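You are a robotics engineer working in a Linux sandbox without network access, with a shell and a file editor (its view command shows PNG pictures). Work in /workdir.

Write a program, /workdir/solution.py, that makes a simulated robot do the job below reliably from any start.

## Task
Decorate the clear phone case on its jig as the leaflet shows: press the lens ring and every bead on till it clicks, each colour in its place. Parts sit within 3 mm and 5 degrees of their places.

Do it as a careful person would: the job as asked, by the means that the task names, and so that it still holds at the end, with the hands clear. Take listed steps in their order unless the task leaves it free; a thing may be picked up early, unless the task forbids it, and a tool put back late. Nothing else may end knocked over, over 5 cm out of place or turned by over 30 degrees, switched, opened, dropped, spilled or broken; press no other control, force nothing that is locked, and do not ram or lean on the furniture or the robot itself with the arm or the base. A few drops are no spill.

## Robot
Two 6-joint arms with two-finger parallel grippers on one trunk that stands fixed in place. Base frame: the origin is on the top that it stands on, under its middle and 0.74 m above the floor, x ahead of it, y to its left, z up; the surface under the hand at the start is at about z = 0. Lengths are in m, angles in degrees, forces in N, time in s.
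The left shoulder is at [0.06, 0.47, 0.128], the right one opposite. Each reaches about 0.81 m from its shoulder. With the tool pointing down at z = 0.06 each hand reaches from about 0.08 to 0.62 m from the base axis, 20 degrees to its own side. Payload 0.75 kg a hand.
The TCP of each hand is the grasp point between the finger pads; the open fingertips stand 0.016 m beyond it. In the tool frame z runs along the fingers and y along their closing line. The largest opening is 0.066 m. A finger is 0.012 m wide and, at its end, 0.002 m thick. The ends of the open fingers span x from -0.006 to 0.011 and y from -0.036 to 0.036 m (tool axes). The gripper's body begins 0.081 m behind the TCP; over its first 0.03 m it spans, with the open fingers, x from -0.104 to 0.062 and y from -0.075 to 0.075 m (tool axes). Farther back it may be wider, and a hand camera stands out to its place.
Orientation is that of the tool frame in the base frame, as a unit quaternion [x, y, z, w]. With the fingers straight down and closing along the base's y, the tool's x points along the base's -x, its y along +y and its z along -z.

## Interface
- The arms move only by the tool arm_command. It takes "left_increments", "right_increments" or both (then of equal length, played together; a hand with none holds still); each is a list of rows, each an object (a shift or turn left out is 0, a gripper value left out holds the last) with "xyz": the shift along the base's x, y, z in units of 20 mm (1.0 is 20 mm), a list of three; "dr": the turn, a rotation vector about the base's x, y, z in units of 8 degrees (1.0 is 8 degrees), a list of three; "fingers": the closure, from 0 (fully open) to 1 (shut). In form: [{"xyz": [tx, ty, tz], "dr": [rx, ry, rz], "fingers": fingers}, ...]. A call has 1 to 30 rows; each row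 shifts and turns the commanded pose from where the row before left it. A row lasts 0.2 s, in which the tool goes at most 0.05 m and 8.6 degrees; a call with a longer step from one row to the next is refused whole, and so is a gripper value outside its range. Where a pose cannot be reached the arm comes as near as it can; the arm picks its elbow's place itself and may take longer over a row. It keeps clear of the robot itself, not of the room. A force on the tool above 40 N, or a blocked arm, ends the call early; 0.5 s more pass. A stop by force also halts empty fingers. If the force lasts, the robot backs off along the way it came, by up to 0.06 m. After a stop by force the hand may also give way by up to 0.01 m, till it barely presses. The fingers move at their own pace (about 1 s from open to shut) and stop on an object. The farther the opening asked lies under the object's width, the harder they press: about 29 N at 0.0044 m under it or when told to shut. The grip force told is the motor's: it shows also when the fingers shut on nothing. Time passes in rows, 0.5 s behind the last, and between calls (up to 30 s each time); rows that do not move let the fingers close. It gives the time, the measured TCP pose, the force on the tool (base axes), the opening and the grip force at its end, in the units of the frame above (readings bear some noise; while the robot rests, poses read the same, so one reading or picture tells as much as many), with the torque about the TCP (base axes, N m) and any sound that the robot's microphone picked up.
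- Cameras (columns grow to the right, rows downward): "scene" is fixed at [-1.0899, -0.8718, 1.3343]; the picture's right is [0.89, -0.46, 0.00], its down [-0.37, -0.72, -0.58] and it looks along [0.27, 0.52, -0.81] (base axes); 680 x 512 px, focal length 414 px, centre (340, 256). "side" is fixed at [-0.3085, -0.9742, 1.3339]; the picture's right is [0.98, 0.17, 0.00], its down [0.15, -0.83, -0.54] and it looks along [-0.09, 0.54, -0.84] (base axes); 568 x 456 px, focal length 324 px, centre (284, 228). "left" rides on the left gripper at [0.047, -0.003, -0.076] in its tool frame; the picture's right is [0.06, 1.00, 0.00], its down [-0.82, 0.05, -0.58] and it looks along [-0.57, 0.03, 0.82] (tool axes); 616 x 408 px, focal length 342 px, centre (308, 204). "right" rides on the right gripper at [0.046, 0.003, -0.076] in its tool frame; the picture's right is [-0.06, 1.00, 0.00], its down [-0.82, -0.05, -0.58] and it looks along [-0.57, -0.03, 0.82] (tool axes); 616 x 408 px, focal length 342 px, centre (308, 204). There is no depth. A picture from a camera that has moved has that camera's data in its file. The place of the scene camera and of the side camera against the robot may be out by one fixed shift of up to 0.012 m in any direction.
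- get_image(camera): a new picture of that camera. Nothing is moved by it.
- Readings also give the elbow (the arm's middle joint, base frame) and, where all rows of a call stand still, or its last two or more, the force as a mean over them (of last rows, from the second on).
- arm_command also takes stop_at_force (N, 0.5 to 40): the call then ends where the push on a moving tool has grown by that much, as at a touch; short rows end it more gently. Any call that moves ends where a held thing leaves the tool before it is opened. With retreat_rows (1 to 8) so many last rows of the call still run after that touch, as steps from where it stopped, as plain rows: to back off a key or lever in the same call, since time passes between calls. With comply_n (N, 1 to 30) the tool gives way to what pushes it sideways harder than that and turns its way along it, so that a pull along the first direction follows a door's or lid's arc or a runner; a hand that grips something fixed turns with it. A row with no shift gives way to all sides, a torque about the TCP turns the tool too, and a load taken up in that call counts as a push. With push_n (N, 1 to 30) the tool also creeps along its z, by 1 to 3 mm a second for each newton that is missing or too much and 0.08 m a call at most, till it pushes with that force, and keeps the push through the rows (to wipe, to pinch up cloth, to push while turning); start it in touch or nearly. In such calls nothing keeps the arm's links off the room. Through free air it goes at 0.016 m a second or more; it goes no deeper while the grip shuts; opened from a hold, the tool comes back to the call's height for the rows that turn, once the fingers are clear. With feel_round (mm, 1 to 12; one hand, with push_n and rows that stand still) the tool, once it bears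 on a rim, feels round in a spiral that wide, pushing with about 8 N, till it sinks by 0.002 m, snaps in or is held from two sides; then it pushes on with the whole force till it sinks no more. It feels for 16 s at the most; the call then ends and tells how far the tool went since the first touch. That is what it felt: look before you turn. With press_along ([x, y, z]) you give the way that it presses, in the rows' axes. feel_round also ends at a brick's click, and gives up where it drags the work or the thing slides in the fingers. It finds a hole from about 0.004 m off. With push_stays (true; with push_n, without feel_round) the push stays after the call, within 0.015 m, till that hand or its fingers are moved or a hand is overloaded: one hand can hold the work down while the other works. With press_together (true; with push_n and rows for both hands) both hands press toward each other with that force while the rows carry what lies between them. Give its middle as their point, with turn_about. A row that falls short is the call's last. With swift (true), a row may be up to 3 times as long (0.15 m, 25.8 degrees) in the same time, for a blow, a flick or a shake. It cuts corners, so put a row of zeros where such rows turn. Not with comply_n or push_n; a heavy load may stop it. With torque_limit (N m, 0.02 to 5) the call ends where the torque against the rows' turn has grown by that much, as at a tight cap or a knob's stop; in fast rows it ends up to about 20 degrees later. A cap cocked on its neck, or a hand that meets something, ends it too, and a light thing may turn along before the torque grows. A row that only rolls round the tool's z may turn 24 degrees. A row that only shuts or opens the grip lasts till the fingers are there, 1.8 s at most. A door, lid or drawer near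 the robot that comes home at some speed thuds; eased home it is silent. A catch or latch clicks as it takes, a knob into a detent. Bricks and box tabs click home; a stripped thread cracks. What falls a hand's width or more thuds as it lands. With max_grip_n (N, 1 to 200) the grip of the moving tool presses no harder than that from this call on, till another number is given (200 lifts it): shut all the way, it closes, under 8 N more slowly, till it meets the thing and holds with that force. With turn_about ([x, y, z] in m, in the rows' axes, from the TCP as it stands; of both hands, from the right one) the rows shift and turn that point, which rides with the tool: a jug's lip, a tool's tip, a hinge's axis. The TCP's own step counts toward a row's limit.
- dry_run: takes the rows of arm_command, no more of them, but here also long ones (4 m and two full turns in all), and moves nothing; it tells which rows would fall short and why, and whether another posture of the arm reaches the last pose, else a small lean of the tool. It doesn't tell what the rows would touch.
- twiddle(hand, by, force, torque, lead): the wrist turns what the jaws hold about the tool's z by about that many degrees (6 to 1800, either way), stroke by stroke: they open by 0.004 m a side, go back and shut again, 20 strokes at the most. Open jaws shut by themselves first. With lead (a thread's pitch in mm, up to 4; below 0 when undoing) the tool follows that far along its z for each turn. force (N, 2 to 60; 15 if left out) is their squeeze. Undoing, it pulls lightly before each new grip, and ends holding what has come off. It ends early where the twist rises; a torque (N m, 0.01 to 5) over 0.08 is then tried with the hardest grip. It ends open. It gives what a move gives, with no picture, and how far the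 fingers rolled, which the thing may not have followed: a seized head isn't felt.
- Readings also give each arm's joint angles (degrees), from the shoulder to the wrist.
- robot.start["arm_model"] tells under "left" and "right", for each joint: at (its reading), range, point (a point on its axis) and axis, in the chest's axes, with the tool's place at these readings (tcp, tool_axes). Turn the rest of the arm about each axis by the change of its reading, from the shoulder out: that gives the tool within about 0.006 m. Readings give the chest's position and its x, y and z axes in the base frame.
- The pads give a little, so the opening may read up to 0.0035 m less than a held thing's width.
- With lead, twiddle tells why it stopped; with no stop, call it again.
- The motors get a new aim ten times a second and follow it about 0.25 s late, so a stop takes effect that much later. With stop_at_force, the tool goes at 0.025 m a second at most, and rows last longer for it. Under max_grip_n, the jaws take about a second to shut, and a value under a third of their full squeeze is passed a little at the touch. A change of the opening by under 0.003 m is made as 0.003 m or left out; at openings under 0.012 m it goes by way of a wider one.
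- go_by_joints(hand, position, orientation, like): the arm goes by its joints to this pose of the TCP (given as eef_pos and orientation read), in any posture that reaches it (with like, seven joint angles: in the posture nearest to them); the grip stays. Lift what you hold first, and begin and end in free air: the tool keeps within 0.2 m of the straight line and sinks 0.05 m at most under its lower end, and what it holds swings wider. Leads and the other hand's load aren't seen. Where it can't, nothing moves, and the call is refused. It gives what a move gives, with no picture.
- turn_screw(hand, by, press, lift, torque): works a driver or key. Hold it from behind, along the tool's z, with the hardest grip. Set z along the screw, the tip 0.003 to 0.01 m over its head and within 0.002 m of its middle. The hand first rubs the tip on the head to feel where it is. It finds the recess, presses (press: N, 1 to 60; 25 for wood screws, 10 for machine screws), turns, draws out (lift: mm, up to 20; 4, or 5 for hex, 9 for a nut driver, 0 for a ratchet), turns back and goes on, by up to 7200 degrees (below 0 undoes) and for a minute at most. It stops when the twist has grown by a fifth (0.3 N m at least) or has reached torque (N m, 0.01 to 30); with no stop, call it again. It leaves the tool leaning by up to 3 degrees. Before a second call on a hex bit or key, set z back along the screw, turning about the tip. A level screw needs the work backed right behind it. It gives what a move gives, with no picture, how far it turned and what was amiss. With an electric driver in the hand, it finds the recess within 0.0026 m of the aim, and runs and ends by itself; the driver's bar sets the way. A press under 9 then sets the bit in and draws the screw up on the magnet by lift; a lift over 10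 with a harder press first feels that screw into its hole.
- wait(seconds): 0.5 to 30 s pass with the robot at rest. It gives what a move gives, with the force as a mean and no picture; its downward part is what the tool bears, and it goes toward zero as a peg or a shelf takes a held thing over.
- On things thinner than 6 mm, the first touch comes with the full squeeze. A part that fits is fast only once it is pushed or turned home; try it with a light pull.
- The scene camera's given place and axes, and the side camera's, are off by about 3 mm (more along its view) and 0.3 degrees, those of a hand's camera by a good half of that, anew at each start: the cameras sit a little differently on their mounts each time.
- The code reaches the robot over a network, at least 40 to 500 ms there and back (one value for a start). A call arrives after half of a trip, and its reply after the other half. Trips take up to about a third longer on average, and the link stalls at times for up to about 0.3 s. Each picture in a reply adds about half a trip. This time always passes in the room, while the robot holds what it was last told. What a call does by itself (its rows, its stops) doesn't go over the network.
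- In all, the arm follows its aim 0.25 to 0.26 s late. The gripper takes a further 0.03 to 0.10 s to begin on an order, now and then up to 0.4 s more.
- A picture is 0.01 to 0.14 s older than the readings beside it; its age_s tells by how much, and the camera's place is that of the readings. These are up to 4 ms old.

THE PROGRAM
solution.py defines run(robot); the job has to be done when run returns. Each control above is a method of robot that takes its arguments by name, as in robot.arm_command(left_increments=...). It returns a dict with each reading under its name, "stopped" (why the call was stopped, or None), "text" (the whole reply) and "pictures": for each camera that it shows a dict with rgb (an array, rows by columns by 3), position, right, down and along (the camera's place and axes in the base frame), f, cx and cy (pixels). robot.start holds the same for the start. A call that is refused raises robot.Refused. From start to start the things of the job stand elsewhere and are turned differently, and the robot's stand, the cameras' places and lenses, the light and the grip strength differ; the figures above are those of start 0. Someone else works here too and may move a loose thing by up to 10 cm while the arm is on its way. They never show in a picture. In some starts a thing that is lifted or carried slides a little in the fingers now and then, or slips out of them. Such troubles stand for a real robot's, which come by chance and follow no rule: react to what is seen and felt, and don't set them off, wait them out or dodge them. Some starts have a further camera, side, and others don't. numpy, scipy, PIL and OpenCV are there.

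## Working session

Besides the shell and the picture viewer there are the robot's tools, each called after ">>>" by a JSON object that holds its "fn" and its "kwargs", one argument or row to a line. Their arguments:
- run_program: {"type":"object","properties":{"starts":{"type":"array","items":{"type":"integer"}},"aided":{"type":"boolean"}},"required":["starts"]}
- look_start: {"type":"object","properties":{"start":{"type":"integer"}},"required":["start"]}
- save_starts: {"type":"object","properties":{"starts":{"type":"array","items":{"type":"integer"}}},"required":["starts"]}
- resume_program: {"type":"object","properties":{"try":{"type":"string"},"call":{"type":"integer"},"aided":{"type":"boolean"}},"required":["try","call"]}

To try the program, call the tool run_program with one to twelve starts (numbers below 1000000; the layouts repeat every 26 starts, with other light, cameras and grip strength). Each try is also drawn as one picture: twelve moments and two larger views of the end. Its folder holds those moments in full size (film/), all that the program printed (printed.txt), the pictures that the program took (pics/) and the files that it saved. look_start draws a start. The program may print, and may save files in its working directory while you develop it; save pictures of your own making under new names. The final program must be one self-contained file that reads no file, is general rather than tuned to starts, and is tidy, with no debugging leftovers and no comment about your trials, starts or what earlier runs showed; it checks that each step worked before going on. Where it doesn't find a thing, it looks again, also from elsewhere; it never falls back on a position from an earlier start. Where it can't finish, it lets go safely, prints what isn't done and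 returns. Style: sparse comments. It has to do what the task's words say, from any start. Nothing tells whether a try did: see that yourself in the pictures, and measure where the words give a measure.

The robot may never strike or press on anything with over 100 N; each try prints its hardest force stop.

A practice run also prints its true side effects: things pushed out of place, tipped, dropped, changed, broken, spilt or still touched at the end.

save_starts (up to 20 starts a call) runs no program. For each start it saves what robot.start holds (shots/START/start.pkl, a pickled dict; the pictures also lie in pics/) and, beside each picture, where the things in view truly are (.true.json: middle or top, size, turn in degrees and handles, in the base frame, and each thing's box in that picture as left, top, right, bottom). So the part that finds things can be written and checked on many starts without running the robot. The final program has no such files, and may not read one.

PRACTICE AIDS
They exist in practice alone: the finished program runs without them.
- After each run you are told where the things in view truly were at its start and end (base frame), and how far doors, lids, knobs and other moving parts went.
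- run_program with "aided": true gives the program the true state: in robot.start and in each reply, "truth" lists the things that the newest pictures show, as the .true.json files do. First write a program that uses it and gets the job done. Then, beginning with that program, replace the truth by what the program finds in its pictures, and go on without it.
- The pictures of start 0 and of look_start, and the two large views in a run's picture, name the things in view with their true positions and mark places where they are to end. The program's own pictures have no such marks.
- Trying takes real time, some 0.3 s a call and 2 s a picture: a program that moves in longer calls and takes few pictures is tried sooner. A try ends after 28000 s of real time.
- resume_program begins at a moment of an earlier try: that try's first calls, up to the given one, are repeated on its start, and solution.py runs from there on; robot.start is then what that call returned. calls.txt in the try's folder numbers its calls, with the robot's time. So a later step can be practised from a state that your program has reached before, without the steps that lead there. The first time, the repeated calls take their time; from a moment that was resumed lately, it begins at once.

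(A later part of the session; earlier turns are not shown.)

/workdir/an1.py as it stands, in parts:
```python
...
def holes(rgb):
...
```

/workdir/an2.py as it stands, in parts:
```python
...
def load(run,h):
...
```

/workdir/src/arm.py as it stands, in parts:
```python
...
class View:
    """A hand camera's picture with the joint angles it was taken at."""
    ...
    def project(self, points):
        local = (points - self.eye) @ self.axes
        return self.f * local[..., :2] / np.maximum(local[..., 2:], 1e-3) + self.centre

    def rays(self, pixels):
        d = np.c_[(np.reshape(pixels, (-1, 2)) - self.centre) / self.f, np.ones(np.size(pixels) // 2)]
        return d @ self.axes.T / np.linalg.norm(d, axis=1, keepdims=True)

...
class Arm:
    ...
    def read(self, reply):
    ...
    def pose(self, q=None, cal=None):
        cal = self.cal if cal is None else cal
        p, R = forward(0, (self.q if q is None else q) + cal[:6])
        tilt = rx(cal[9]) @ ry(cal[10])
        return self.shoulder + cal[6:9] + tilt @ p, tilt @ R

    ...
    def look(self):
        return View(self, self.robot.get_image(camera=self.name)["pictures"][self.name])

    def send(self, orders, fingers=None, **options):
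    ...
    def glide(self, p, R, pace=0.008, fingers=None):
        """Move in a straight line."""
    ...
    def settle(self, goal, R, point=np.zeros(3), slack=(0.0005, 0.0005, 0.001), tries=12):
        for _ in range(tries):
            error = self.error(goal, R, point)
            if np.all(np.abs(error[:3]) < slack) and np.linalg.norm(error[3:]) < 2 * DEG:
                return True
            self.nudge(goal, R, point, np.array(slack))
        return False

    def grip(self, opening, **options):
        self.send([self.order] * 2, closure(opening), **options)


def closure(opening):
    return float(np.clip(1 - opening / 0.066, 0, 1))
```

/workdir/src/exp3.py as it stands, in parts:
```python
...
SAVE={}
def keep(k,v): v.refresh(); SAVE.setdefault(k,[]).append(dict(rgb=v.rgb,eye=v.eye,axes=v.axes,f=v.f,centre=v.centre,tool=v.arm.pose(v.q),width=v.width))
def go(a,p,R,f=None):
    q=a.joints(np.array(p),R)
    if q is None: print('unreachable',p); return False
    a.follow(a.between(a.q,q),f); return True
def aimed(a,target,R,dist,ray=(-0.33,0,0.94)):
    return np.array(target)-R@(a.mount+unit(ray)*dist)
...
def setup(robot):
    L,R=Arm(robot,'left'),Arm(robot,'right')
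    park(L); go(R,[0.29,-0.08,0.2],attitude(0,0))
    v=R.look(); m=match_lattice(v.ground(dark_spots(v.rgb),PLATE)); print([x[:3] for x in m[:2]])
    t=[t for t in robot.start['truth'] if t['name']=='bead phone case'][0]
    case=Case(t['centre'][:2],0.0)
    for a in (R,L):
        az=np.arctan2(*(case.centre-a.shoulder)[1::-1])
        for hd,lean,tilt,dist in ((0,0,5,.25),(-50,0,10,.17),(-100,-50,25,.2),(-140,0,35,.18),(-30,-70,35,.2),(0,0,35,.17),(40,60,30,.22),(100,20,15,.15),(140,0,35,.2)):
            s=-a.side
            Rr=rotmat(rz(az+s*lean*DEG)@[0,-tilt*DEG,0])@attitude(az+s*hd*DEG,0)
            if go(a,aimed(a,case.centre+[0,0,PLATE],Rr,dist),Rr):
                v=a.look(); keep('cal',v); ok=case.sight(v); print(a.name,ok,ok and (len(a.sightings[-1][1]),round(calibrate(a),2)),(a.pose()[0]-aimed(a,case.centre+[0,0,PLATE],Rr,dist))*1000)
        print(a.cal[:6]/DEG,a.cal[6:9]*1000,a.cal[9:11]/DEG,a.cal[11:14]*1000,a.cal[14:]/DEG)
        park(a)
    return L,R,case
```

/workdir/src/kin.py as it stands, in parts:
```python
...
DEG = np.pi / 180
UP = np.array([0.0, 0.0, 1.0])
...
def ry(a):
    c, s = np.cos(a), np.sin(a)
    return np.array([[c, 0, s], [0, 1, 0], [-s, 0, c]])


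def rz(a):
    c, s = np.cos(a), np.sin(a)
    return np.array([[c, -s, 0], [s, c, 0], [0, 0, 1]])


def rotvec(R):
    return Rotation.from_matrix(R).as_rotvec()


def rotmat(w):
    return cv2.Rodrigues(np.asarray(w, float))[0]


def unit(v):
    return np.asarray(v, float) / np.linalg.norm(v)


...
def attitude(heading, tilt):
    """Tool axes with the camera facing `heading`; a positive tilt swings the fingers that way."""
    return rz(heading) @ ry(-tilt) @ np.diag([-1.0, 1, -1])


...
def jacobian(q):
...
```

View /workdir/my/a.png

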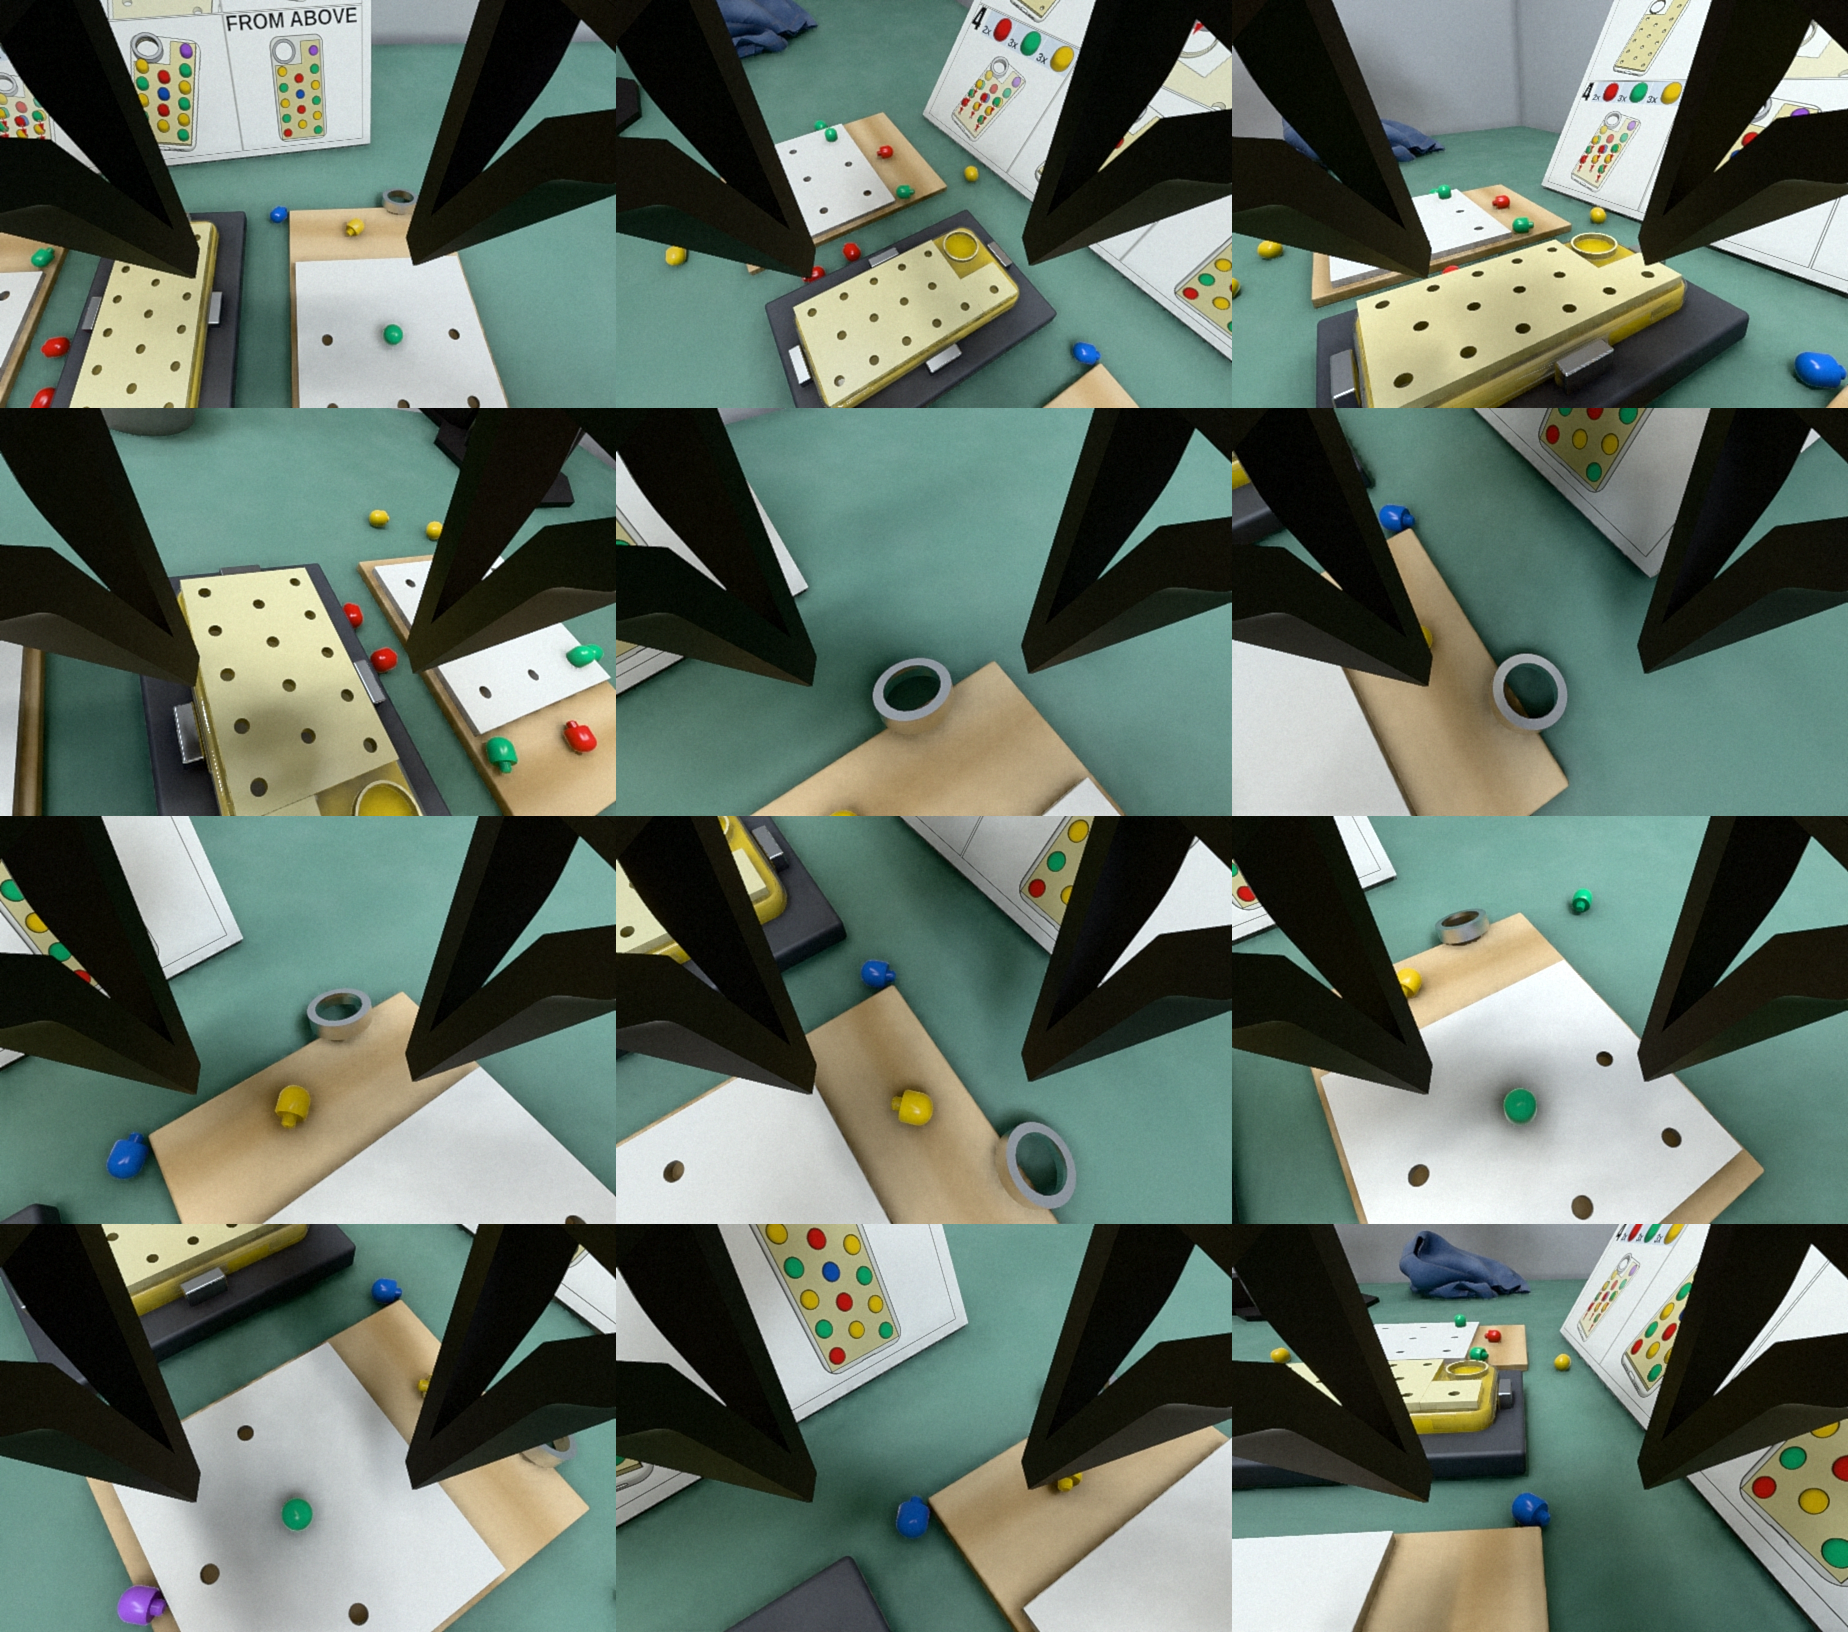

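```bash
cd /workdir && cat > z1.py <<'E'
import pickle,numpy as np,cv2
from PIL import Image
S=pickle.load(open('runs/009_start1/log.pkl','rb'))
ims=[]
for d in S['part']:
    t=d['truth']; l=(np.array(t['centre'])-d['eye'])@d['axes']; u,v=(d['f']*l[:2]/l[2]+d['centre']).astype(int)
    r=30 if 'bead' in t['name'] else 60
    c=d['rgb'][v-r:v+r,u-r:u+r]
    print(t['name'],t['centre'],t['yaw'],t['tilt'],u,v,round(l[2],3),c[r,r])
    ims.append(cv2.resize(c,(300,300),interpolation=cv2.INTER_CUBIC)[::-1,::-1])
while len(ims)%5: ims.append(ims[0]*0)
Image.fromarray(np.vstack([np.hstack(ims[i:i+5]) for i in range(0,len(ims),5)])).save('my/a.png')
E
python z1.py
```

```text
lens ring [0.433, -0.179, 0.011] -117.0 23 313 119 0.148 [ 5 26 14]
lens ring [0.433, -0.179, 0.011] -117.0 23 320 118 0.152 [25 46 40]
lens ring [0.433, -0.179, 0.011] -117.0 23 319 116 0.15 [31 56 46]
yellow bead [0.402, -0.13, 0.015] 44.0 90 319 117 0.151 [171 146  20]
yellow bead [0.402, -0.13, 0.015] 44.0 90 318 113 0.151 [198 174  43]
yellow bead [0.402, -0.13, 0.015] 44.0 90 317 125 0.149 [162 134   3]
green bead [0.415, -0.264, 0.007] 43.0 90 317 116 0.151 [  4 127  83]
green bead [0.415, -0.264, 0.007] 43.0 90 318 115 0.151 [  7 170 117]
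green bead [0.415, -0.264, 0.007] 43.0 90 316 116 0.149 [  8 136  88]
green bead [0.305, -0.145, 0.019] -90.0 0 325 114 0.147 [  8 137  89]
green bead [0.305, -0.145, 0.019] -90.0 0 320 115 0.152 [ 42 140 102]
green bead [0.305, -0.145, 0.019] -90.0 0 318 111 0.151 [  2 100  62]
blue bead [0.424, -0.06, 0.007] -133.0 90 316 112 0.154 [ 30  75 146]
blue bead [0.424, -0.06, 0.007] -133.0 90 317 118 0.152 [  4  61 129]
```

View /workdir/my/a.png

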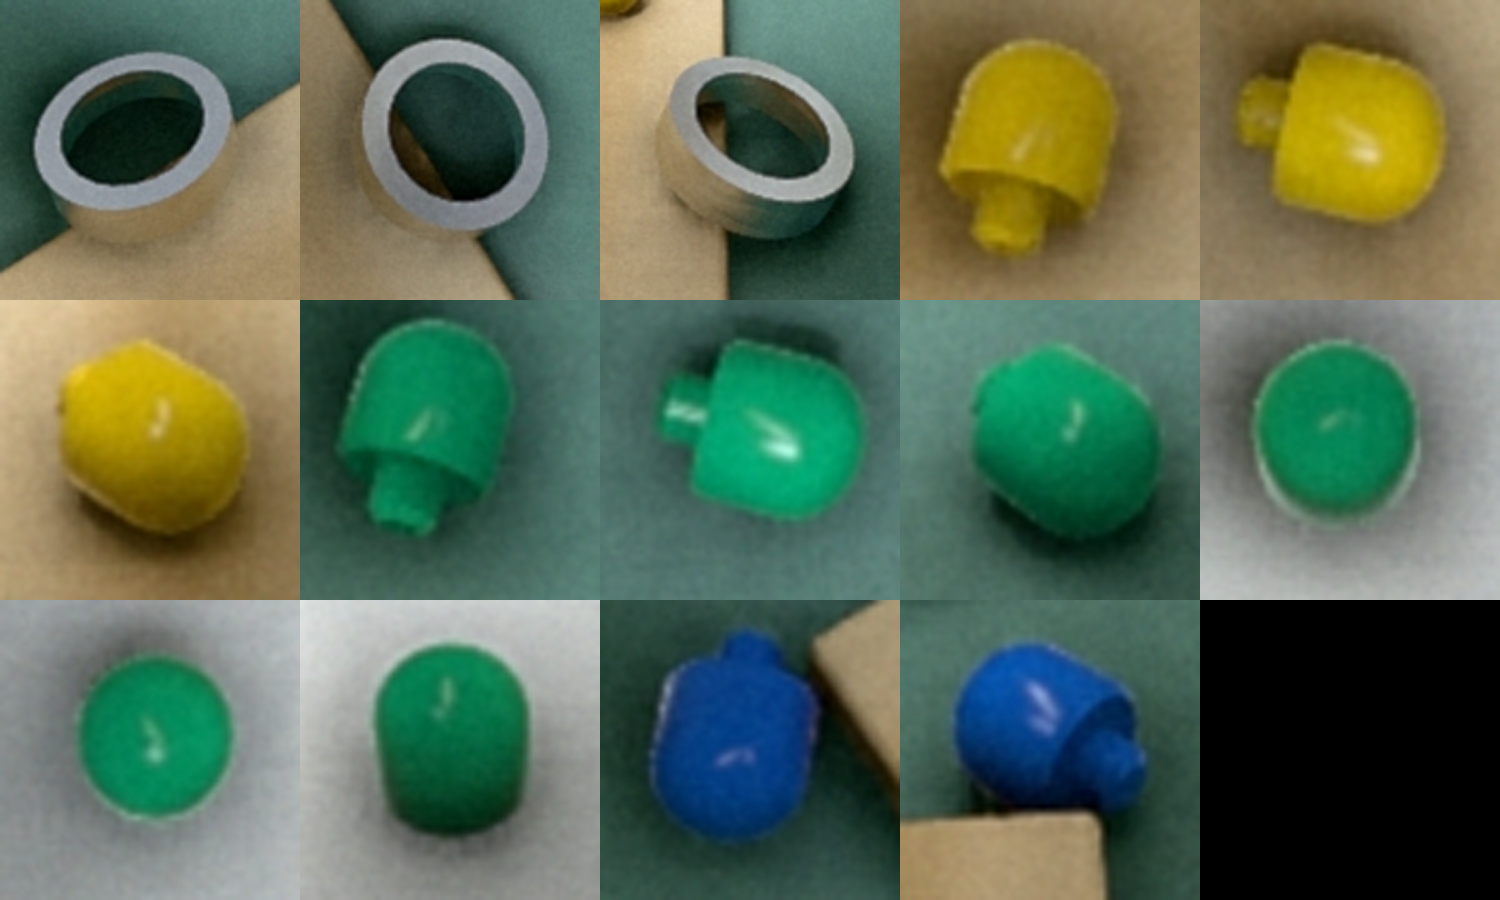

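```bash
cd /workdir && cat > z2.py <<'E'
exec(open('src/kin.py').read()); exec(open('src/arm.py').read())
import pickle,time
np.set_printoptions(suppress=True,linewidth=200,precision=2)
def mk(d):
    v=View.__new__(View); v.__dict__.update(d); return v
HUES={"red":0,"yellow":50,"green":157,"blue":215,"purple":278}
def contour(v,c,col):
    u=v.project(np.array(c)).astype(int); r=40
    p=v.rgb[u[1]-r:u[1]+r,u[0]-r:u[0]+r].astype(np.float32)
    p=cv2.resize(p,None,fx=4,fy=4,interpolation=cv2.INTER_LINEAR)
    h,s,val=cv2.split(cv2.cvtColor(p,cv2.COLOR_RGB2HSV))
    m=((s>0.7)&(np.abs((h-HUES[col]+180)%360-180)<20)&(val>40)).astype(np.uint8)
    m=cv2.morphologyEx(m,cv2.MORPH_OPEN,np.ones((7,7)))
    cs=max(cv2.findContours(m,cv2.RETR_EXTERNAL,cv2.CHAIN_APPROX_NONE)[0],key=len)[::6,0]
    return (cs+0.5)/4-0.5+u-r
def prof(s):
    R,hc,H,rp,hp,rt,L=s
    t=np.linspace(0,np.pi/2,7)
    return np.array([(0,R)]+list(zip(hc+(H-hc)*np.sin(t),R*np.cos(t))))/1000,np.array([(3,rp),(-hp,rp),(-L,rt)])/1000
def normals(v,px,K=48):
    d=v.rays(px); e1=np.cross(d,v.axes[:,1]); e1/=np.linalg.norm(e1,axis=1,keepdims=True); e2=np.cross(d,e1)
    t=np.arange(K)*2*np.pi/K
    return e1[:,None]*np.cos(t)[:,None]+e2[:,None]*np.sin(t)[:,None]
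def dist(n,eye,b,a,P):
    an=n@a; bn=n@(b-eye); sn=np.sqrt(np.maximum(1-an**2,0))
    return np.minimum(*[-(bn+(an[...,None]*p[:,0]+sn[...,None]*p[:,1]).max(-1)).min(-1) for p in P])
S=pickle.load(open('runs/009_start1/log.pkl','rb'))
G={}
for d in S['part']:
    t=d['truth']
    if 'bead' in t['name']:
        v=mk(d); px=contour(v,t['centre'],t['name'].split()[0]); G.setdefault(tuple(t['centre'])+(t['yaw'],t['tilt']),[]).append((v,normals(v,px,128),px))
s0=np.array([6.5,8,14,2.75,3,2,4])
def res(x,obs,P,off=None):
    a=np.array([np.sin(x[3])*np.cos(x[4]),np.sin(x[3])*np.sin(x[4]),np.cos(x[3])])
    return np.concatenate([dist(n,v.eye+(0 if off is None else v.axes[:,:2]@off[i]/1000),x[:3]/1000-a*.005,a,P) for i,(v,n,px) in enumerate(obs)])*1000
X={}
for k,obs in G.items():
    fs=[least_squares(res,np.r_[np.array(k[:3])*1000,k[4]*DEG+.01,y*DEG],args=(obs,prof(s0)),loss='cauchy',f_scale=.4,max_nfev=30) for y in range(0,360,60)]
    f=min(fs,key=lambda f:f.cost); X[k]=f.x
    print(k,f.x[:3],f.x[3:]/DEG,np.median(np.abs(f.fun)),np.median(f.fun),[round(g.cost,1) for g in fs])
for k,obs in G.items():
    if k[4]==0: continue
    f=least_squares(lambda x:np.r_[res(x,obs,prof(x[5:12]),x[12:].reshape(-1,2)),x[12:]*.5,(x[5:12]-s0)*.1],np.r_[X[k],s0,np.zeros(2*len(obs))],loss='cauchy',f_scale=.25,max_nfev=40)
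    print(f.x[:3],f.x[3:5]/DEG,f.x[5:12],f.x[12:],np.median(np.abs(f.fun)))
E
time python z2.py
```

```text
(0.402, -0.13, 0.015, 44.0, 90) [ 402.59 -128.79   14.55] [ 90.3  309.49] 0.31951801549913494 0.3076697508628632 [np.float64(37.9), np.float64(37.5), np.float64(23.0), np.float64(22.6), np.float64(24.8), np.float64(19.9)]
(0.415, -0.264, 0.007, 43.0, 90) [ 417.02 -263.74    6.87] [ 92.14 -47.97] 0.1970989377982936 0.0369548078492073 [np.float64(9.3), np.float64(34.6), np.float64(14.2), np.float64(14.3), np.float64(9.5), np.float64(9.4)]
(0.305, -0.145, 0.019, -90.0, 0) [ 306.13 -144.66   18.58] [-7.26 41.04] 0.3145588014240178 -0.3145588014240178 [np.float64(13.5), np.float64(14.7), np.float64(13.4), np.float64(13.4), np.float64(13.4), np.float64(13.5)]
(0.424, -0.06, 0.007, -133.0, 90) [424.46 -59.57   7.7 ] [ 88.21 136.43] 0.1902445579265474 -0.020108687123874744 [np.float64(9.5), np.float64(24.3), np.float64(6.5), np.float64(6.5), np.float64(10.6), np.float64(9.5)]
[ 403.13 -129.19   12.62] [108.79 305.46] [ 7.25  6.57 14.06  4.33  4.14  2.    4.  ] [-0.03 -0.51 -0.28 -0.37 -0.13  0.16] 0.15918788005052364
[ 417.18 -263.92    7.52] [ 91.63 -48.6 ] [ 6.59  7.76 13.42  3.41  2.85  2.32  4.3 ] [-0.18 -0.12  0.08  0.24  0.03  0.6 ] 0.10821837813549273
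[423.94 -58.77   8.69] [ 89.16 137.31] [ 6.25  8.79 13.25  2.81  4.03  2.28  4.65] [ 0.18 -0.07  0.23  0.99] 0.11950408149975733
real	0m21.262s
user	0m21.323s
sys	0m0.104s
```

```bash
cd /workdir && cat > src/bead.py <<'E'


# Per colour: hue in degrees, least saturation, and the mix of channels that sets it off from the bench.
COLOURS = {"red": (0, 0.62, (1, -1.5, 0)), "yellow": (51, 0.66, (0.3, 0.7, -1.5)), "green": (156, 0.72, (-1.5, 1, 0)),
           "blue": (214, 0.68, (-1.5, 0, 1)), "purple": (278, 0.45, (0, -1.5, 1))}
RADIUS, HEIGHT, PEG = 0.0065, 0.014, 0.004
# Outlines of a bead's head and peg as (height over the head's underside, radius).
PROFILES = [np.array([(0, RADIUS)] + [(0.008 + 0.006 * np.sin(t), RADIUS * np.cos(t)) for t in np.linspace(0, 1.5, 7)]),
            np.array([(0.002, 0.0029), (-0.003, 0.0029), (-PEG, 0.002)])]


def frame(axis):
    """Right-handed axes whose z is this axis."""
    x = unit(np.cross(axis, UP if abs(axis[2]) < 0.9 else (0, 1, 0)))
    return np.c_[x, np.cross(axis, x), axis]


def lathe(profile, base, axis, n=24):
    t = np.arange(n) * 2 * np.pi / n
    spokes = np.c_[np.cos(t), np.sin(t)] @ frame(axis)[:, :2].T
    return np.concatenate([base + h * axis + r * spokes for h, r in profile])


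def sample(image, pixels):
    pixels = np.asarray(pixels, np.float32)
    values = cv2.remap(image, pixels.reshape(1, -1, 2), None, cv2.INTER_LINEAR, borderMode=cv2.BORDER_REPLICATE)
    return values.reshape(pixels.shape[:-1] + image.shape[2:]).astype(float)


def colour_mask(view, colour):
    hue, least, _ = COLOURS[colour]
    h, s, v = cv2.split(cv2.cvtColor(cv2.GaussianBlur(view.rgb.astype(np.float32), (0, 0), 0.7), cv2.COLOR_RGB2HSV))
    width = 9 if colour == "yellow" else 20
    return ((np.abs((h - hue + 180) % 360 - 180) < width) & (s > least) & (v > 45)).astype(np.uint8)


def bead_outline(view, base, axis):
    """Points of the bead that lie on its outline in this view, and the outward normals in the picture."""
    hulls, points, normals = [], [], []
    for profile in PROFILES:
        solid = lathe(profile, base, axis)
        flat = view.project(solid).astype(np.float32)
        order = cv2.convexHull(flat, returnPoints=False)[:, 0]
        order = np.r_[order, order[0]]
        hulls.append((solid[order], flat[order]))
    for (solid, flat), (_, other), n in zip(hulls, hulls[::-1], (48, 36)):
        steps = np.diff(flat, axis=0)
        run = np.r_[0, np.cumsum(np.linalg.norm(steps, axis=1))]
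        place = np.interp((np.arange(n) + 0.5) * run[-1] / n, run, np.arange(len(run)))
        i = place.astype(int)
        rim = solid[i] + (solid[i + 1] - solid[i]) * (place - i)[:, None]
        free = [cv2.pointPolygonTest(other, tuple(p), True) < -1 for p in view.project(rim).tolist()]
        points.append(rim[free])
        normals.append((steps[i, ::-1] * (1, -1) / np.diff(run)[i, None])[free])
    return np.concatenate(points), np.concatenate(normals)


def strongest_edge(strength, offsets):
    """Per row of edge strengths: the offset of the peak and its height."""
    k = np.argmax((strength * (1 - 0.4 * (offsets / offsets[-1]) ** 2))[:, 1:-1], axis=1) + 1
    a, b, c = (strength[np.arange(len(k)), k + j] for j in (-1, 0, 1))
    return offsets[k] + np.clip(0.5 * (c - a) / np.maximum(2 * b - a - c, 1e-6), -1, 1) * (offsets[1] - offsets[0]), b


def bead_edges(view, colour, base, axis, reach):
    points, normals = bead_outline(view, base, axis)
    pixel = (base - view.eye) @ view.axes[:, 2] / view.f
    offsets = np.linspace(-1, 1, 25) * (reach / pixel + 1.5)
    line = view.project(points)[:, None] + normals[:, None] * offsets[:, None]
    inner, outer = (sample(view.rgb, line + d * normals[:, None]) @ COLOURS[colour][2] for d in (-0.8, 0.8))
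    shift, strength = strongest_edge((inner - outer) * np.clip(inner / 20 + 1, 0, 1), offsets)
    return points, normals, shift, np.clip(strength / 15 - 1, 0, 1) * (inner.max(axis=1) > 25)


def track(views, edges, base, axis, reaches, spread=(0.01, 1.0)):
    """Move a round part until its edges lie on those in the views; `spread` is the trust in the first guess."""
    base0, axis0 = base, axis
    hold = np.linalg.inv(spread[0] * np.eye(3) if np.ndim(spread[0]) < 2 else spread[0])
    for reach in reaches:
        rows = [np.c_[hold, np.zeros((3, 3))], np.c_[np.zeros((3, 3)), np.eye(3) / spread[1]]]
        wants, weights = [hold @ (base0 - base), np.cross(axis, axis0) / spread[1]], [np.ones(6)]
        for view in views:
            points, normals, shift, weight = edges(view, base, axis, reach)
            local = (points - view.eye) @ view.axes
            way = np.c_[normals, -np.sum(normals * local[:, :2], axis=1) / local[:, 2]] @ view.axes.T
            rows.append(np.c_[way, np.cross(points - base, way)] * view.f / local[:, 2:] / 1.5)
            wants.append(shift / 1.5)
            weights.append(weight)
        A, b, weight = np.concatenate(rows), np.concatenate(wants), np.concatenate(weights)
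        step = np.zeros(6)
        for scale in (reach / 0.001, reach / 0.002, 0.4):
            w = weight / (1 + ((b - A @ step) / max(scale, 0.4)) ** 2)
            w[:6] = 1
            step = np.linalg.solve(A.T @ (A * w[:, None]), A.T @ (b * w))
        base, axis = base + step[:3], rotmat(step[3:]) @ axis
    return base, axis, float(np.mean(w[6:]))


def track_bead(views, colour, base, axis, reaches=(0.003, 0.003, 0.002, 0.002, 0.001, 0.001), spread=(0.005, 0.4)):
    return track(views, lambda view, *rest: bead_edges(view, colour, *rest), base, axis, reaches, spread)


def fit_bead(views, colour, centre):
    """The best pose of a bead near this place, whichever way it lies."""
    axes = [UP] + [rz(yaw * DEG) @ ry(tilt * DEG) @ UP for tilt, n in ((90, 12), (45, 4), (135, 4))
                   for yaw in range(0, 360, 360 // n)]
    base, axis, _ = max((track_bead(views, colour, centre - 0.006 * a, a) for a in axes), key=lambda fit: fit[2])
    return track_bead(views, colour, base, axis, (0.0015, 0.001, 0.001, 0.001))
E
cat > dev.py <<'E'
for f in ('kin','arm','case','bead'): exec(open(f'/workdir/src/{f}.py').read())
import pickle,time
from PIL import Image
np.set_printoptions(suppress=True,linewidth=200,precision=2)
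def mk(d):
    v=View.__new__(View); v.__dict__.update(d); return v
def crop(v,c,pts=None,r=30,size=300,more=None):
    u=np.round(v.project(np.array(c))).astype(int); k=size/(2*r)
    big=cv2.copyMakeBorder(v.rgb,400,400,400,400,cv2.BORDER_CONSTANT); u=np.clip(u,-200,[800,600])
    im=cv2.resize(big[400+u[1]-r:400+u[1]+r,400+u[0]-r:400+u[0]+r],(size,size),interpolation=cv2.INTER_CUBIC)
    for P,col in ((pts,(255,0,255)),(more,(255,255,255))):
        if P is not None:
            for p in ((v.project(P)-u+r+.5)*k-.5): cv2.circle(im,(int(round(p[0])),int(round(p[1]))),1,col,-1)
    return im[::-1,::-1]
def sheet(ims,n=5,out='my/a.png'):
    ims=list(ims)
    while len(ims)%n: ims.append(ims[0]*0)
    Image.fromarray(np.vstack([np.hstack(ims[i:i+n]) for i in range(0,len(ims),n)])).save(out)
def ang(a): return np.array([np.arccos(np.clip(a[2],-1,1)),np.arctan2(a[1],a[0])])/DEG
E
cat > z3.py <<'E'
from dev import *
S=pickle.load(open('runs/009_start1/log.pkl','rb'))
G={}
for d in S['part']:
    t=d['truth']
    if 'bead' in t['name']: G.setdefault((t['name'].split()[0],)+tuple(t['centre'])+(t['yaw']-90,t['tilt']),[]).append(mk(d))
ims=[]
for k,vs in G.items():
    t=time.time(); b,a,s=fit_bead(vs,k[0],np.array(k[1:4])+[.001,-.001,.002]); print(k,(b+.005*a)*1000,ang(a),round(s,2),round(time.time()-t,2))
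    for i in range(len(vs)):
        if len(vs)>2:
            b2,a2,s2=fit_bead(vs[:i]+vs[i+1:],k[0],np.array(k[1:4])); print('   pair',(b2+.005*a2)*1000,ang(a2),round(s2,2))
        b2,a2,s2=track_bead(vs[i:i+1],k[0],b,a,spread=(.001,.1))
        ims.append(crop(vs[i],k[1:4],bead_outline(vs[i],b2,a2)[0]))
sheet(ims,6)
E
python z3.py
```

```text
('yellow', 0.402, -0.13, 0.015, -46.0, 90) [ 402.41 -128.95   15.04] [ 92.09 -45.95] 0.7 0.49
   pair [ 402.48 -128.85   14.92] [ 93.12 -45.02] 0.69
   pair [ 402.36 -128.97   15.14] [ 91.79 -46.43] 0.7
   pair [ 402.46 -128.95   14.89] [ 89.99 -46.38] 0.74
('green', 0.415, -0.264, 0.007, -47.0, 90) [ 416.97 -263.75    7.34] [ 91.88 -46.63] 0.62 0.51
   pair [ 416.83 -263.84    7.28] [ 92.18 -47.08] 0.69
   pair [ 417.22 -263.69    7.08] [ 83.4  -48.82] 0.64
   pair [ 416.88 -263.67    8.  ] [ 93.82 -46.6 ] 0.65
('green', 0.305, -0.145, 0.019, -180.0, 0) [ 305.73 -144.91   19.33] [176.36  95.83] 0.64 0.54
   pair [ 305.69 -145.03   19.5 ] [176.35 101.78] 0.83
   pair [ 305.77 -144.83   19.59] [173.29 -41.96] 0.65
   pair [ 306.38 -145.06   18.38] [171.65 -19.79] 0.7
('blue', 0.424, -0.06, 0.007, -223.0, 90) [424.59 -59.52   7.77] [ 88.23 138.1 ] 0.61 0.35
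```

View /workdir/my/a.png

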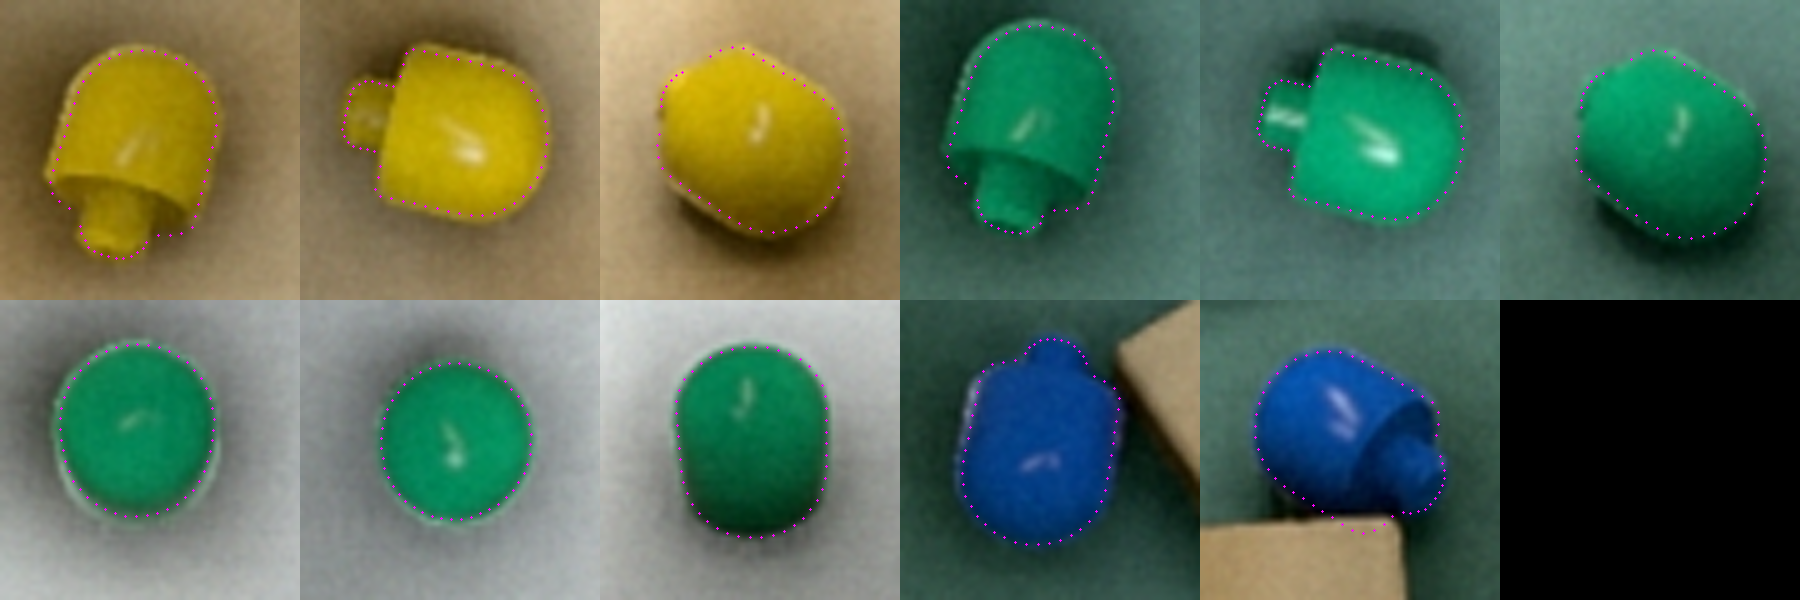

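```bash
cd /workdir && sed -i 's/RADIUS, HEIGHT, PEG = 0.0065/RADIUS, HEIGHT, PEG = 0.0067/' src/bead.py && sed -i 's/(-50,0,10,.17)/(-50,0,10,.22)/' src/exp3.py && cat > src/exp4.py <<'E'
GAIN=np.array([43,265,227,78,37,10.4])
def push(a,base,F,point):
    J=jacobian(a.q+a.cal[:6]); J[:3]+=np.cross(J[3:].T,a.pose()[1]@point).T
    a.send([base+J[:3].T@F/GAIN]*2)
def at(a,pt): p,R=a.pose(); return p+R@pt
def measure(a,c,col):
    vs=[]
    for hd,tilt in ((-30,0),(60,-15),(90,25)):
        Rr=attitude(hd*DEG,tilt*DEG)
        if go(a,aimed(a,c,Rr,0.15),Rr): vs.append(a.look())
    return fit_bead(vs,col,np.array(c))
def watch(L,target):
    Rr=attitude(90*DEG,-57*DEG); p=aimed(L,target,Rr,0.17)
    go(L,p+[0,0.03,0.1],Rr); go(L,p,Rr)
def insert(R,L,hole,Rr,tip,offsets,tag):
    go(R,hole+[0,0,0.06]-Rr@tip,Rr); watch(L,hole)
    for off in offsets:
        goal=hole+np.r_[off,2]/1000
        R.glide(goal+[0,0,0.001]-Rr@tip,Rr); ok=R.settle(goal,Rr,tip,(0.0003,0.0003,0.001)); e0=(at(R,tip)-hole)*1000
        keep(tag,L.look()); SAVE[tag][-1].update(hole=hole,other=R.pose(),tip=tip)
        R.glide(goal-[0,0,0.008]-Rr@tip,Rr,0.002)
        print(tag,off,ok,e0,'->',(at(R,tip)-hole)*1000,R.force,R.width,R.clicks)
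        keep(tag,L.look()); SAVE[tag][-1].update(hole=hole,other=R.pose(),tip=tip)
        if R.clicks: return
    base=R.order.copy()
    for F in range(3,34,3):
        push(R,base,np.array([0,0,-F]),tip); print(' F',F,(at(R,tip)-hole)*1000,rotvec(R.pose()[1]@Rr.T)/DEG,R.force,R.width,R.clicks)
        if R.clicks: break
    keep(tag,L.look()); SAVE[tag][-1].update(hole=hole,other=R.pose(),tip=tip)
    R.send([base]*2)
def release(R,L,hole,tag,tip):
    R.grip(0.02); p,Rr=R.pose(); R.glide(p+[0,0,0.06],Rr); R.clicks=0
    keep(tag,L.look()); SAVE[tag][-1].update(hole=hole,other=R.pose(),tip=tip); R.grip(0.066)
def run(robot):
  try:
    L,R,case=setup(robot)
    b,a,s=measure(R,(0.305,-0.145,0.019),'green'); print(b,a,s)
    b=np.r_[(b+0.006*a)[:2],0.014]; a=UP
    Rr=attitude(0,0); pt=np.array([0.0035,0,0.016]); goal=b+0.002*a
    go(R,goal+[0,0,0.04]-Rr@pt,Rr,closure(0.024)); R.glide(goal+[0,0,.002]-Rr@pt,Rr); print(R.settle(goal,Rr,pt,(.0005,.0005,.0005)))
    keep('hand',R.look()); R.grip(0); R.grip(0); p,Rt=R.pose(); print('width',R.width); keep('hand',R.look())
    bt,at_=Rt.T@(b-p),Rt.T@a; print(bt*1000,at_)
    R.glide(p+[0,0,0.08],Rr); v=R.look(); keep('hand',v); p,Rt=R.pose(); b2,a2,s=track_bead([v],'green',p+Rt@bt,Rt@at_,spread=(.001,.05)); print(Rt.T@(b2-p)*1000,Rt.T@a2,s)
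    tip=bt-PEG*at_; tip[1]=0
    insert(R,L,case.holes[3],Rr,tip,[(3,0),(-3,0),(0,3),(0,-3),(2,0),(-2,0),(0,2),(0,-2),(1,0),(-1,0),(0,1),(0,-1),(0,0)],'e1')
    release(R,L,case.holes[3],'e1',tip)
    b,a,s=measure(R,(0.402,-0.13,0.015),'yellow'); print(b,a,s)
    Rr=attitude(np.arctan2(a[1],a[0]),-45*DEG); goal=b+0.0048*a-0.0018*UP
    go(R,goal+[0,0,0.04]-Rr@pt,Rr,closure(0.024)); R.glide(goal+[0,0,.003]-Rr@pt,Rr); print(R.settle(goal,Rr,pt,(.0005,.0005,.0005)))
    keep('hand',R.look()); R.grip(0); R.grip(0); p,Rt=R.pose(); print('width',R.width); keep('hand',R.look())
    bt,at_=Rt.T@(b-p),Rt.T@a; print(bt*1000,at_)
    R.glide(p+[0,0,0.08],Rr); v=R.look(); keep('hand',v); p,Rt=R.pose(); b2,a2,s=track_bead([v],'yellow',p+Rt@bt,Rt@at_,spread=(.001,.05)); print(Rt.T@(b2-p)*1000,Rt.T@a2,s)
    tip=Rt.T@(b2-PEG*a2-p)
    insert(R,L,case.holes[9],attitude(30*DEG,45*DEG),tip,[(2,0),(-2,0),(0,2),(0,-2),(1,0),(-1,0),(0,1),(0,-1),(0,0)],'e2')
    release(R,L,case.holes[9],'e2',tip)
  finally:
    pickle.dump(SAVE,open('log.pkl','wb'))
E
cat src/kin.py src/arm.py src/case.py src/bead.py src/exp3.py src/exp4.py > solution.py
```

```text
(no output)
```

>>> {"fn": "run_program", "kwargs": {
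  "starts": [1],
  "aided": true
}}

```text
start 1: the program crashed; ended at 290 s after 234 calls; force stops 1, the hardest at 40 N; side effects: bead back is still touched; case bead5 is still touched; picture: runs/010_start1/film.png
truly, at the start (base frame, m): lens ring middle [0.433, -0.179, 0.011], turned -117.0 degrees; yellow bead middle [0.402, -0.13, 0.015], turned 44.0 degrees; green bead middle [0.415, -0.264, 0.007], turned 43.0 degrees; green bead middle [0.305, -0.145, 0.019], turned -90.0 degrees; blue bead middle [0.424, -0.06, 0.007], turned -133.0 degrees; green bead middle [0.383, 0.139, 0.015], turned -116.0 degrees; red bead middle [0.392, 0.202, 0.015], turned 78.0 degrees; green bead middle [0.35, 0.253, 0.019], turned -90.0 degrees; yellow bead middle [0.461, 0.133, 0.007], turned 155.0 degrees; red bead middle [0.311, 0.106, 0.007], turned -174.0 degrees; green bead middle [0.349, 0.29, 0.007], turned 11.0 degrees; right bead board middle [0.328, -0.145, 0.007], turned -90.0 degrees; left bead board middle [0.328, 0.205, 0.007], turned -90.0 degrees; bead phone case middle [0.328, 0.03, 0.029], turned -90.0 degrees; case jig middle [0.328, 0.03, 0.015], turned -90.0 degrees; bead case leaflet middle [0.591, 0.056, 0.133], turned -83.0 degrees
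truly, at the end (base frame, m): lens ring middle [0.433, -0.179, 0.011], turned -117.0 degrees; red bead middle [0.274, 0.1, 0.007], turned -99.0 degrees; green bead middle [0.346, 0.029, 0.041], turned -90.0 degrees; green bead middle [0.383, 0.139, 0.015], turned -116.0 degrees; yellow bead middle [0.461, 0.133, 0.007], turned 155.0 degrees; red bead middle [0.311, 0.106, 0.007], turned -174.0 degrees; bead phone case middle [0.328, 0.03, 0.029], turned -90.0 degrees; case jig middle [0.328, 0.03, 0.015], turned -90.0 degrees; left bead board middle [0.328, 0.205, 0.007], turned -90.0 degrees; right bead board middle [0.328, -0.145, 0.007], turned -90.0 degrees; bead case leaflet middle [0.591, 0.056, 0.133], turned -83.0 degrees
 5.6 11.   0.9] 0.0125 0
e1 (2, 0) True [2.21 0.29 2.8 ] -> [2.94 1.54 0.1 ] [ 5.9 12.   5.9] 0.0125 0
e1 (-2, 0) True [-1.88 -0.07  2.61] -> [-0.75  1.44 -0.21] [ 6.3 10.9  5. ] 0.0125 0
e1 (0, 2) False [0.06 1.46 2.32] -> [ 0.58  4.08 -0.1 ] [ 7.2 12.   5. ] 0.0125 0
e1 (0, -2) False [ 0.87 -0.62  2.19] -> [ 0.27 -0.81 -0.91] [1.2 0.6 3.4] 0.0125 0
e1 (1, 0) True [0.87 0.25 2.7 ] -> [ 1.01  0.41 -0.6 ] [ 3.6  8.2 13.7] 0.0125 0
e1 (-1, 0) True [-0.83  0.1   2.4 ] -> [-0.77 -0.27 -0.9 ] [3.6 6.3 1.3] 0.0125 0
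e1 (0, 1) True [-0.04  1.26  2.31] -> [-0.32  0.42 -4.39] [ 7.  11.2  4.5] 0.0125 0
e1 (0, -1) False [ 0.47 -0.71  4.  ] -> [-0.37 -0.67 -4.7 ] [ 7.4 14.5  1.4] 0.0125 0
e1 (0, 0) True [-0.03  0.14  1.7 ] -> [-0.22 -0.38 -4.7 ] [ 4.1  8.4 13.3] 0.0125 0
 F 3 [-0.22 -0.38 -4.7 ] [ 0.04 -0.04  0.06] [0.9 3.8 7.6] 0.0125 0
 F 6 [-0.17 -0.43 -4.8 ] [ 0.16 -0.16  0.07] [ 3.9  8.6 16.8] 0.0125 0
 F 9 [-0.07 -0.47 -4.8 ] [ 0.04 -0.16  0.06] [-5.3 -6.8 11.3] 0.0125 0
 F 12 [-0.16 -0.47 -4.79] [-0.19  0.07  0.05] [-4.4 -7.5 14.2] 0.0125 0
 F 15 [-0.21 -0.72 -5.59] [-0.07 -0.04  0.06] [ 4.4  6.4 24.1] 0.0125 0
 F 18 [-0.21 -0.72 -5.59] [-0.07 -0.04  0.06] [ 0.5  0.6 18.2] 0.0125 0
 F 21 [-0.21 -0.82 -5.59] [-0.07 -0.04  0.06] [-2.3 -4.9 19.8] 0.0125 0
 F 24 [-0.27 -0.97 -5.6 ] [ 0.04 -0.16  0.07] [-2.3 -3.3 22. ] 0.0125 0
 F 27 [-0.22 -0.96 -5.7 ] [ 0.04 -0.27 -0.04] [ 7.2 11.2 31.5] 0.0125 0
 F 30 [-0.22 -0.96 -5.7 ] [ 0.04 -0.27 -0.04] [ 7.3 12.9 32.8] 0.0125 0
Traceback (most recent call last):
  File "solution.py", line 526, in run
    insert(R,L,case.holes[3],Rr,tip,[(3,0),(-3,0),(0,3),(0,-3),(2,0),(-2,0),(0,2),(0,-2),(1,0),(-1,0),(0,1),(0,-1),(0,0)],'e1')
    ~~~~~~^^^^^^^^^^^^^^^^^^^^^^^^^^^^^^^^^^^^^^^^^^^^^^^^^^^^^^^^^^^^^^^^^^^^^^^^^^^^^^^^^^^^^^^^^^^^^^^^^^^^^^^^^^^^^^^^^^^^^
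  File "solution.py", line 508, in insert
    push(R,base,np.array([0,0,-F]),tip); print(' F',F,(at(R,tip)-hole)*1000,rotvec(R.pose()[1]@Rr.T)/DEG,R.force,R.width,R.clicks)
    ~~~~^^^^^^^^^^^^^^^^^^^^^^^^^^^^^^^
  File "solution.py", line 485, in push
    a.send([base+J[:3].T@F/GAIN]*2)
    ~~~~~~^^^^^^^^^^^^^^^^^^^^^^^^^
  File "solution.py", line 202, in send
    raise Trouble(f"the {self.name} arm stopped short")
<run_path>.Trouble: the right arm stopped short
```

```bash
cd /workdir && sed -n 20,34p runs/010_start1/printed.txt; tail -5 runs/010_start1/calls.txt; cat > z4.py <<'E'
from dev import *
import sys
S=pickle.load(open('runs/010_start1/log.pkl','rb'))
ims=[]
for d in S['hand']:
    v=mk(d); p,R=d['tool']; ims.append(crop(v,p+R@[.0035,0,.014],r=50))
E=S['e1']
for d in E[:2]+E[14:]:
    v=mk(d); p,R=d['other']; b=p+R@d['tip']+PEG*UP
    b2,a2,s=track_bead([v],'green',b,UP,spread=(.001,.1)); print((b-d['hole'])*1000,(b2-b)*1000,a2,round(s,2))
    ims.append(crop(v,d['hole']+[0,0,.005],bead_outline(v,b,UP)[0],r=36,more=lathe([(0,.003)],d['hole'],UP)))
sheet(ims,6)
E
python z4.py
```

```text
left True (14, np.float64(0.13)) [ 0.36 -1.72 -1.08]
[ 0.48  0.66 -0.   -1.17  1.02  2.26] [ 3.12  0.1  -0.42] [-0.37 -0.53] [ 0.34 -0.08 -0.31] [0.02 0.06 0.01]
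[ 0.31 -0.15  0.02] [ 0.03  0.14 -0.99] 0.6584320531851482
False
width 0.0125
[ 3.72  0.03 17.73] [ 0. -0. -1.]
[ 3.64  0.25 17.87] [ 0.01 -0.01 -1.  ] 0.28452154447327854
unreachable [0.35 0.03 0.12]
e1 (3, 0) False [ 2.67 -0.19  0.53] -> [3.15 0.93 0.29] [ 6.3 11.8  3.5] 0.0125 0
e1 (-3, 0) True [-2.92  0.11  1.51] -> [-2.33  0.63  0.5 ] [ 2.3  2.2 14.3] 0.0125 0
e1 (0, 3) False [-0.11  2.01  2.51] -> [1.06 5.09 0.2 ] [ 5.6  8.1 13. ] 0.0125 0
e1 (0, -3) True [ 0.01 -3.08  1.51] -> [ 0.28 -0.56 -1.41] [ 5.6 11.   0.9] 0.0125 0
e1 (2, 0) True [2.21 0.29 2.8 ] -> [2.94 1.54 0.1 ] [ 5.9 12.   5.9] 0.0125 0
e1 (-2, 0) True [-1.88 -0.07  2.61] -> [-0.75  1.44 -0.21] [ 6.3 10.9  5. ] 0.0125 0
e1 (0, 2) False [0.06 1.46 2.32] -> [ 0.58  4.08 -0.1 ] [ 7.2 12.   5. ] 0.0125 0
230 284.9 s arm_command
231 286.1 s arm_command
232 287.2 s arm_command
233 288.4 s arm_command
234 289.8 s arm_command
[ 2.67 -0.19  4.53] [0. 0. 0.] [0. 0. 1.] 0.0
[3.15 0.93 4.29] [ 0.16 -0.31  0.28] [ 0.01 -0.02  1.  ] 0.01
[ 0.87 -0.62  6.19] [0. 0. 0.] [0. 0. 1.] 0.0
[ 0.27 -0.81  3.09] [ 0.01 -0.02  0.02] [ 0. -0.  1.] 0.0
[0.87 0.25 6.7 ] [ 0.03 -0.05  0.05] [ 0. -0.  1.] 0.0
[1.01 0.41 3.4 ] [ 0.07 -0.26  0.24] [ 0.01 -0.02  1.  ] 0.01
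[-0.83  0.1   6.4 ] [ 0.01 -0.03  0.03] [ 0. -0.  1.] 0.0
[-0.77 -0.27  3.1 ] [ 0.22 -0.47  0.43] [ 0.02 -0.03  1.  ] 0.02
[-0.04  1.26  6.31] [ 0.03 -0.05  0.05] [ 0. -0.  1.] 0.0
[-0.32  0.42 -0.39] [0. 0. 0.] [0. 0. 1.] 0.0
[ 0.47 -0.71  8.  ] [ 0.02 -0.04  0.04] [ 0. -0.  1.] 0.0
[-0.37 -0.67 -0.7 ] [0. 0. 0.] [0. 0. 1.] 0.0
[-0.03  0.14  5.7 ] [ 0.01 -0.04  0.04] [ 0. -0.  1.] 0.0
[-0.22 -0.38 -0.7 ] [0. 0. 0.] [0. 0. 1.] 0.0
```

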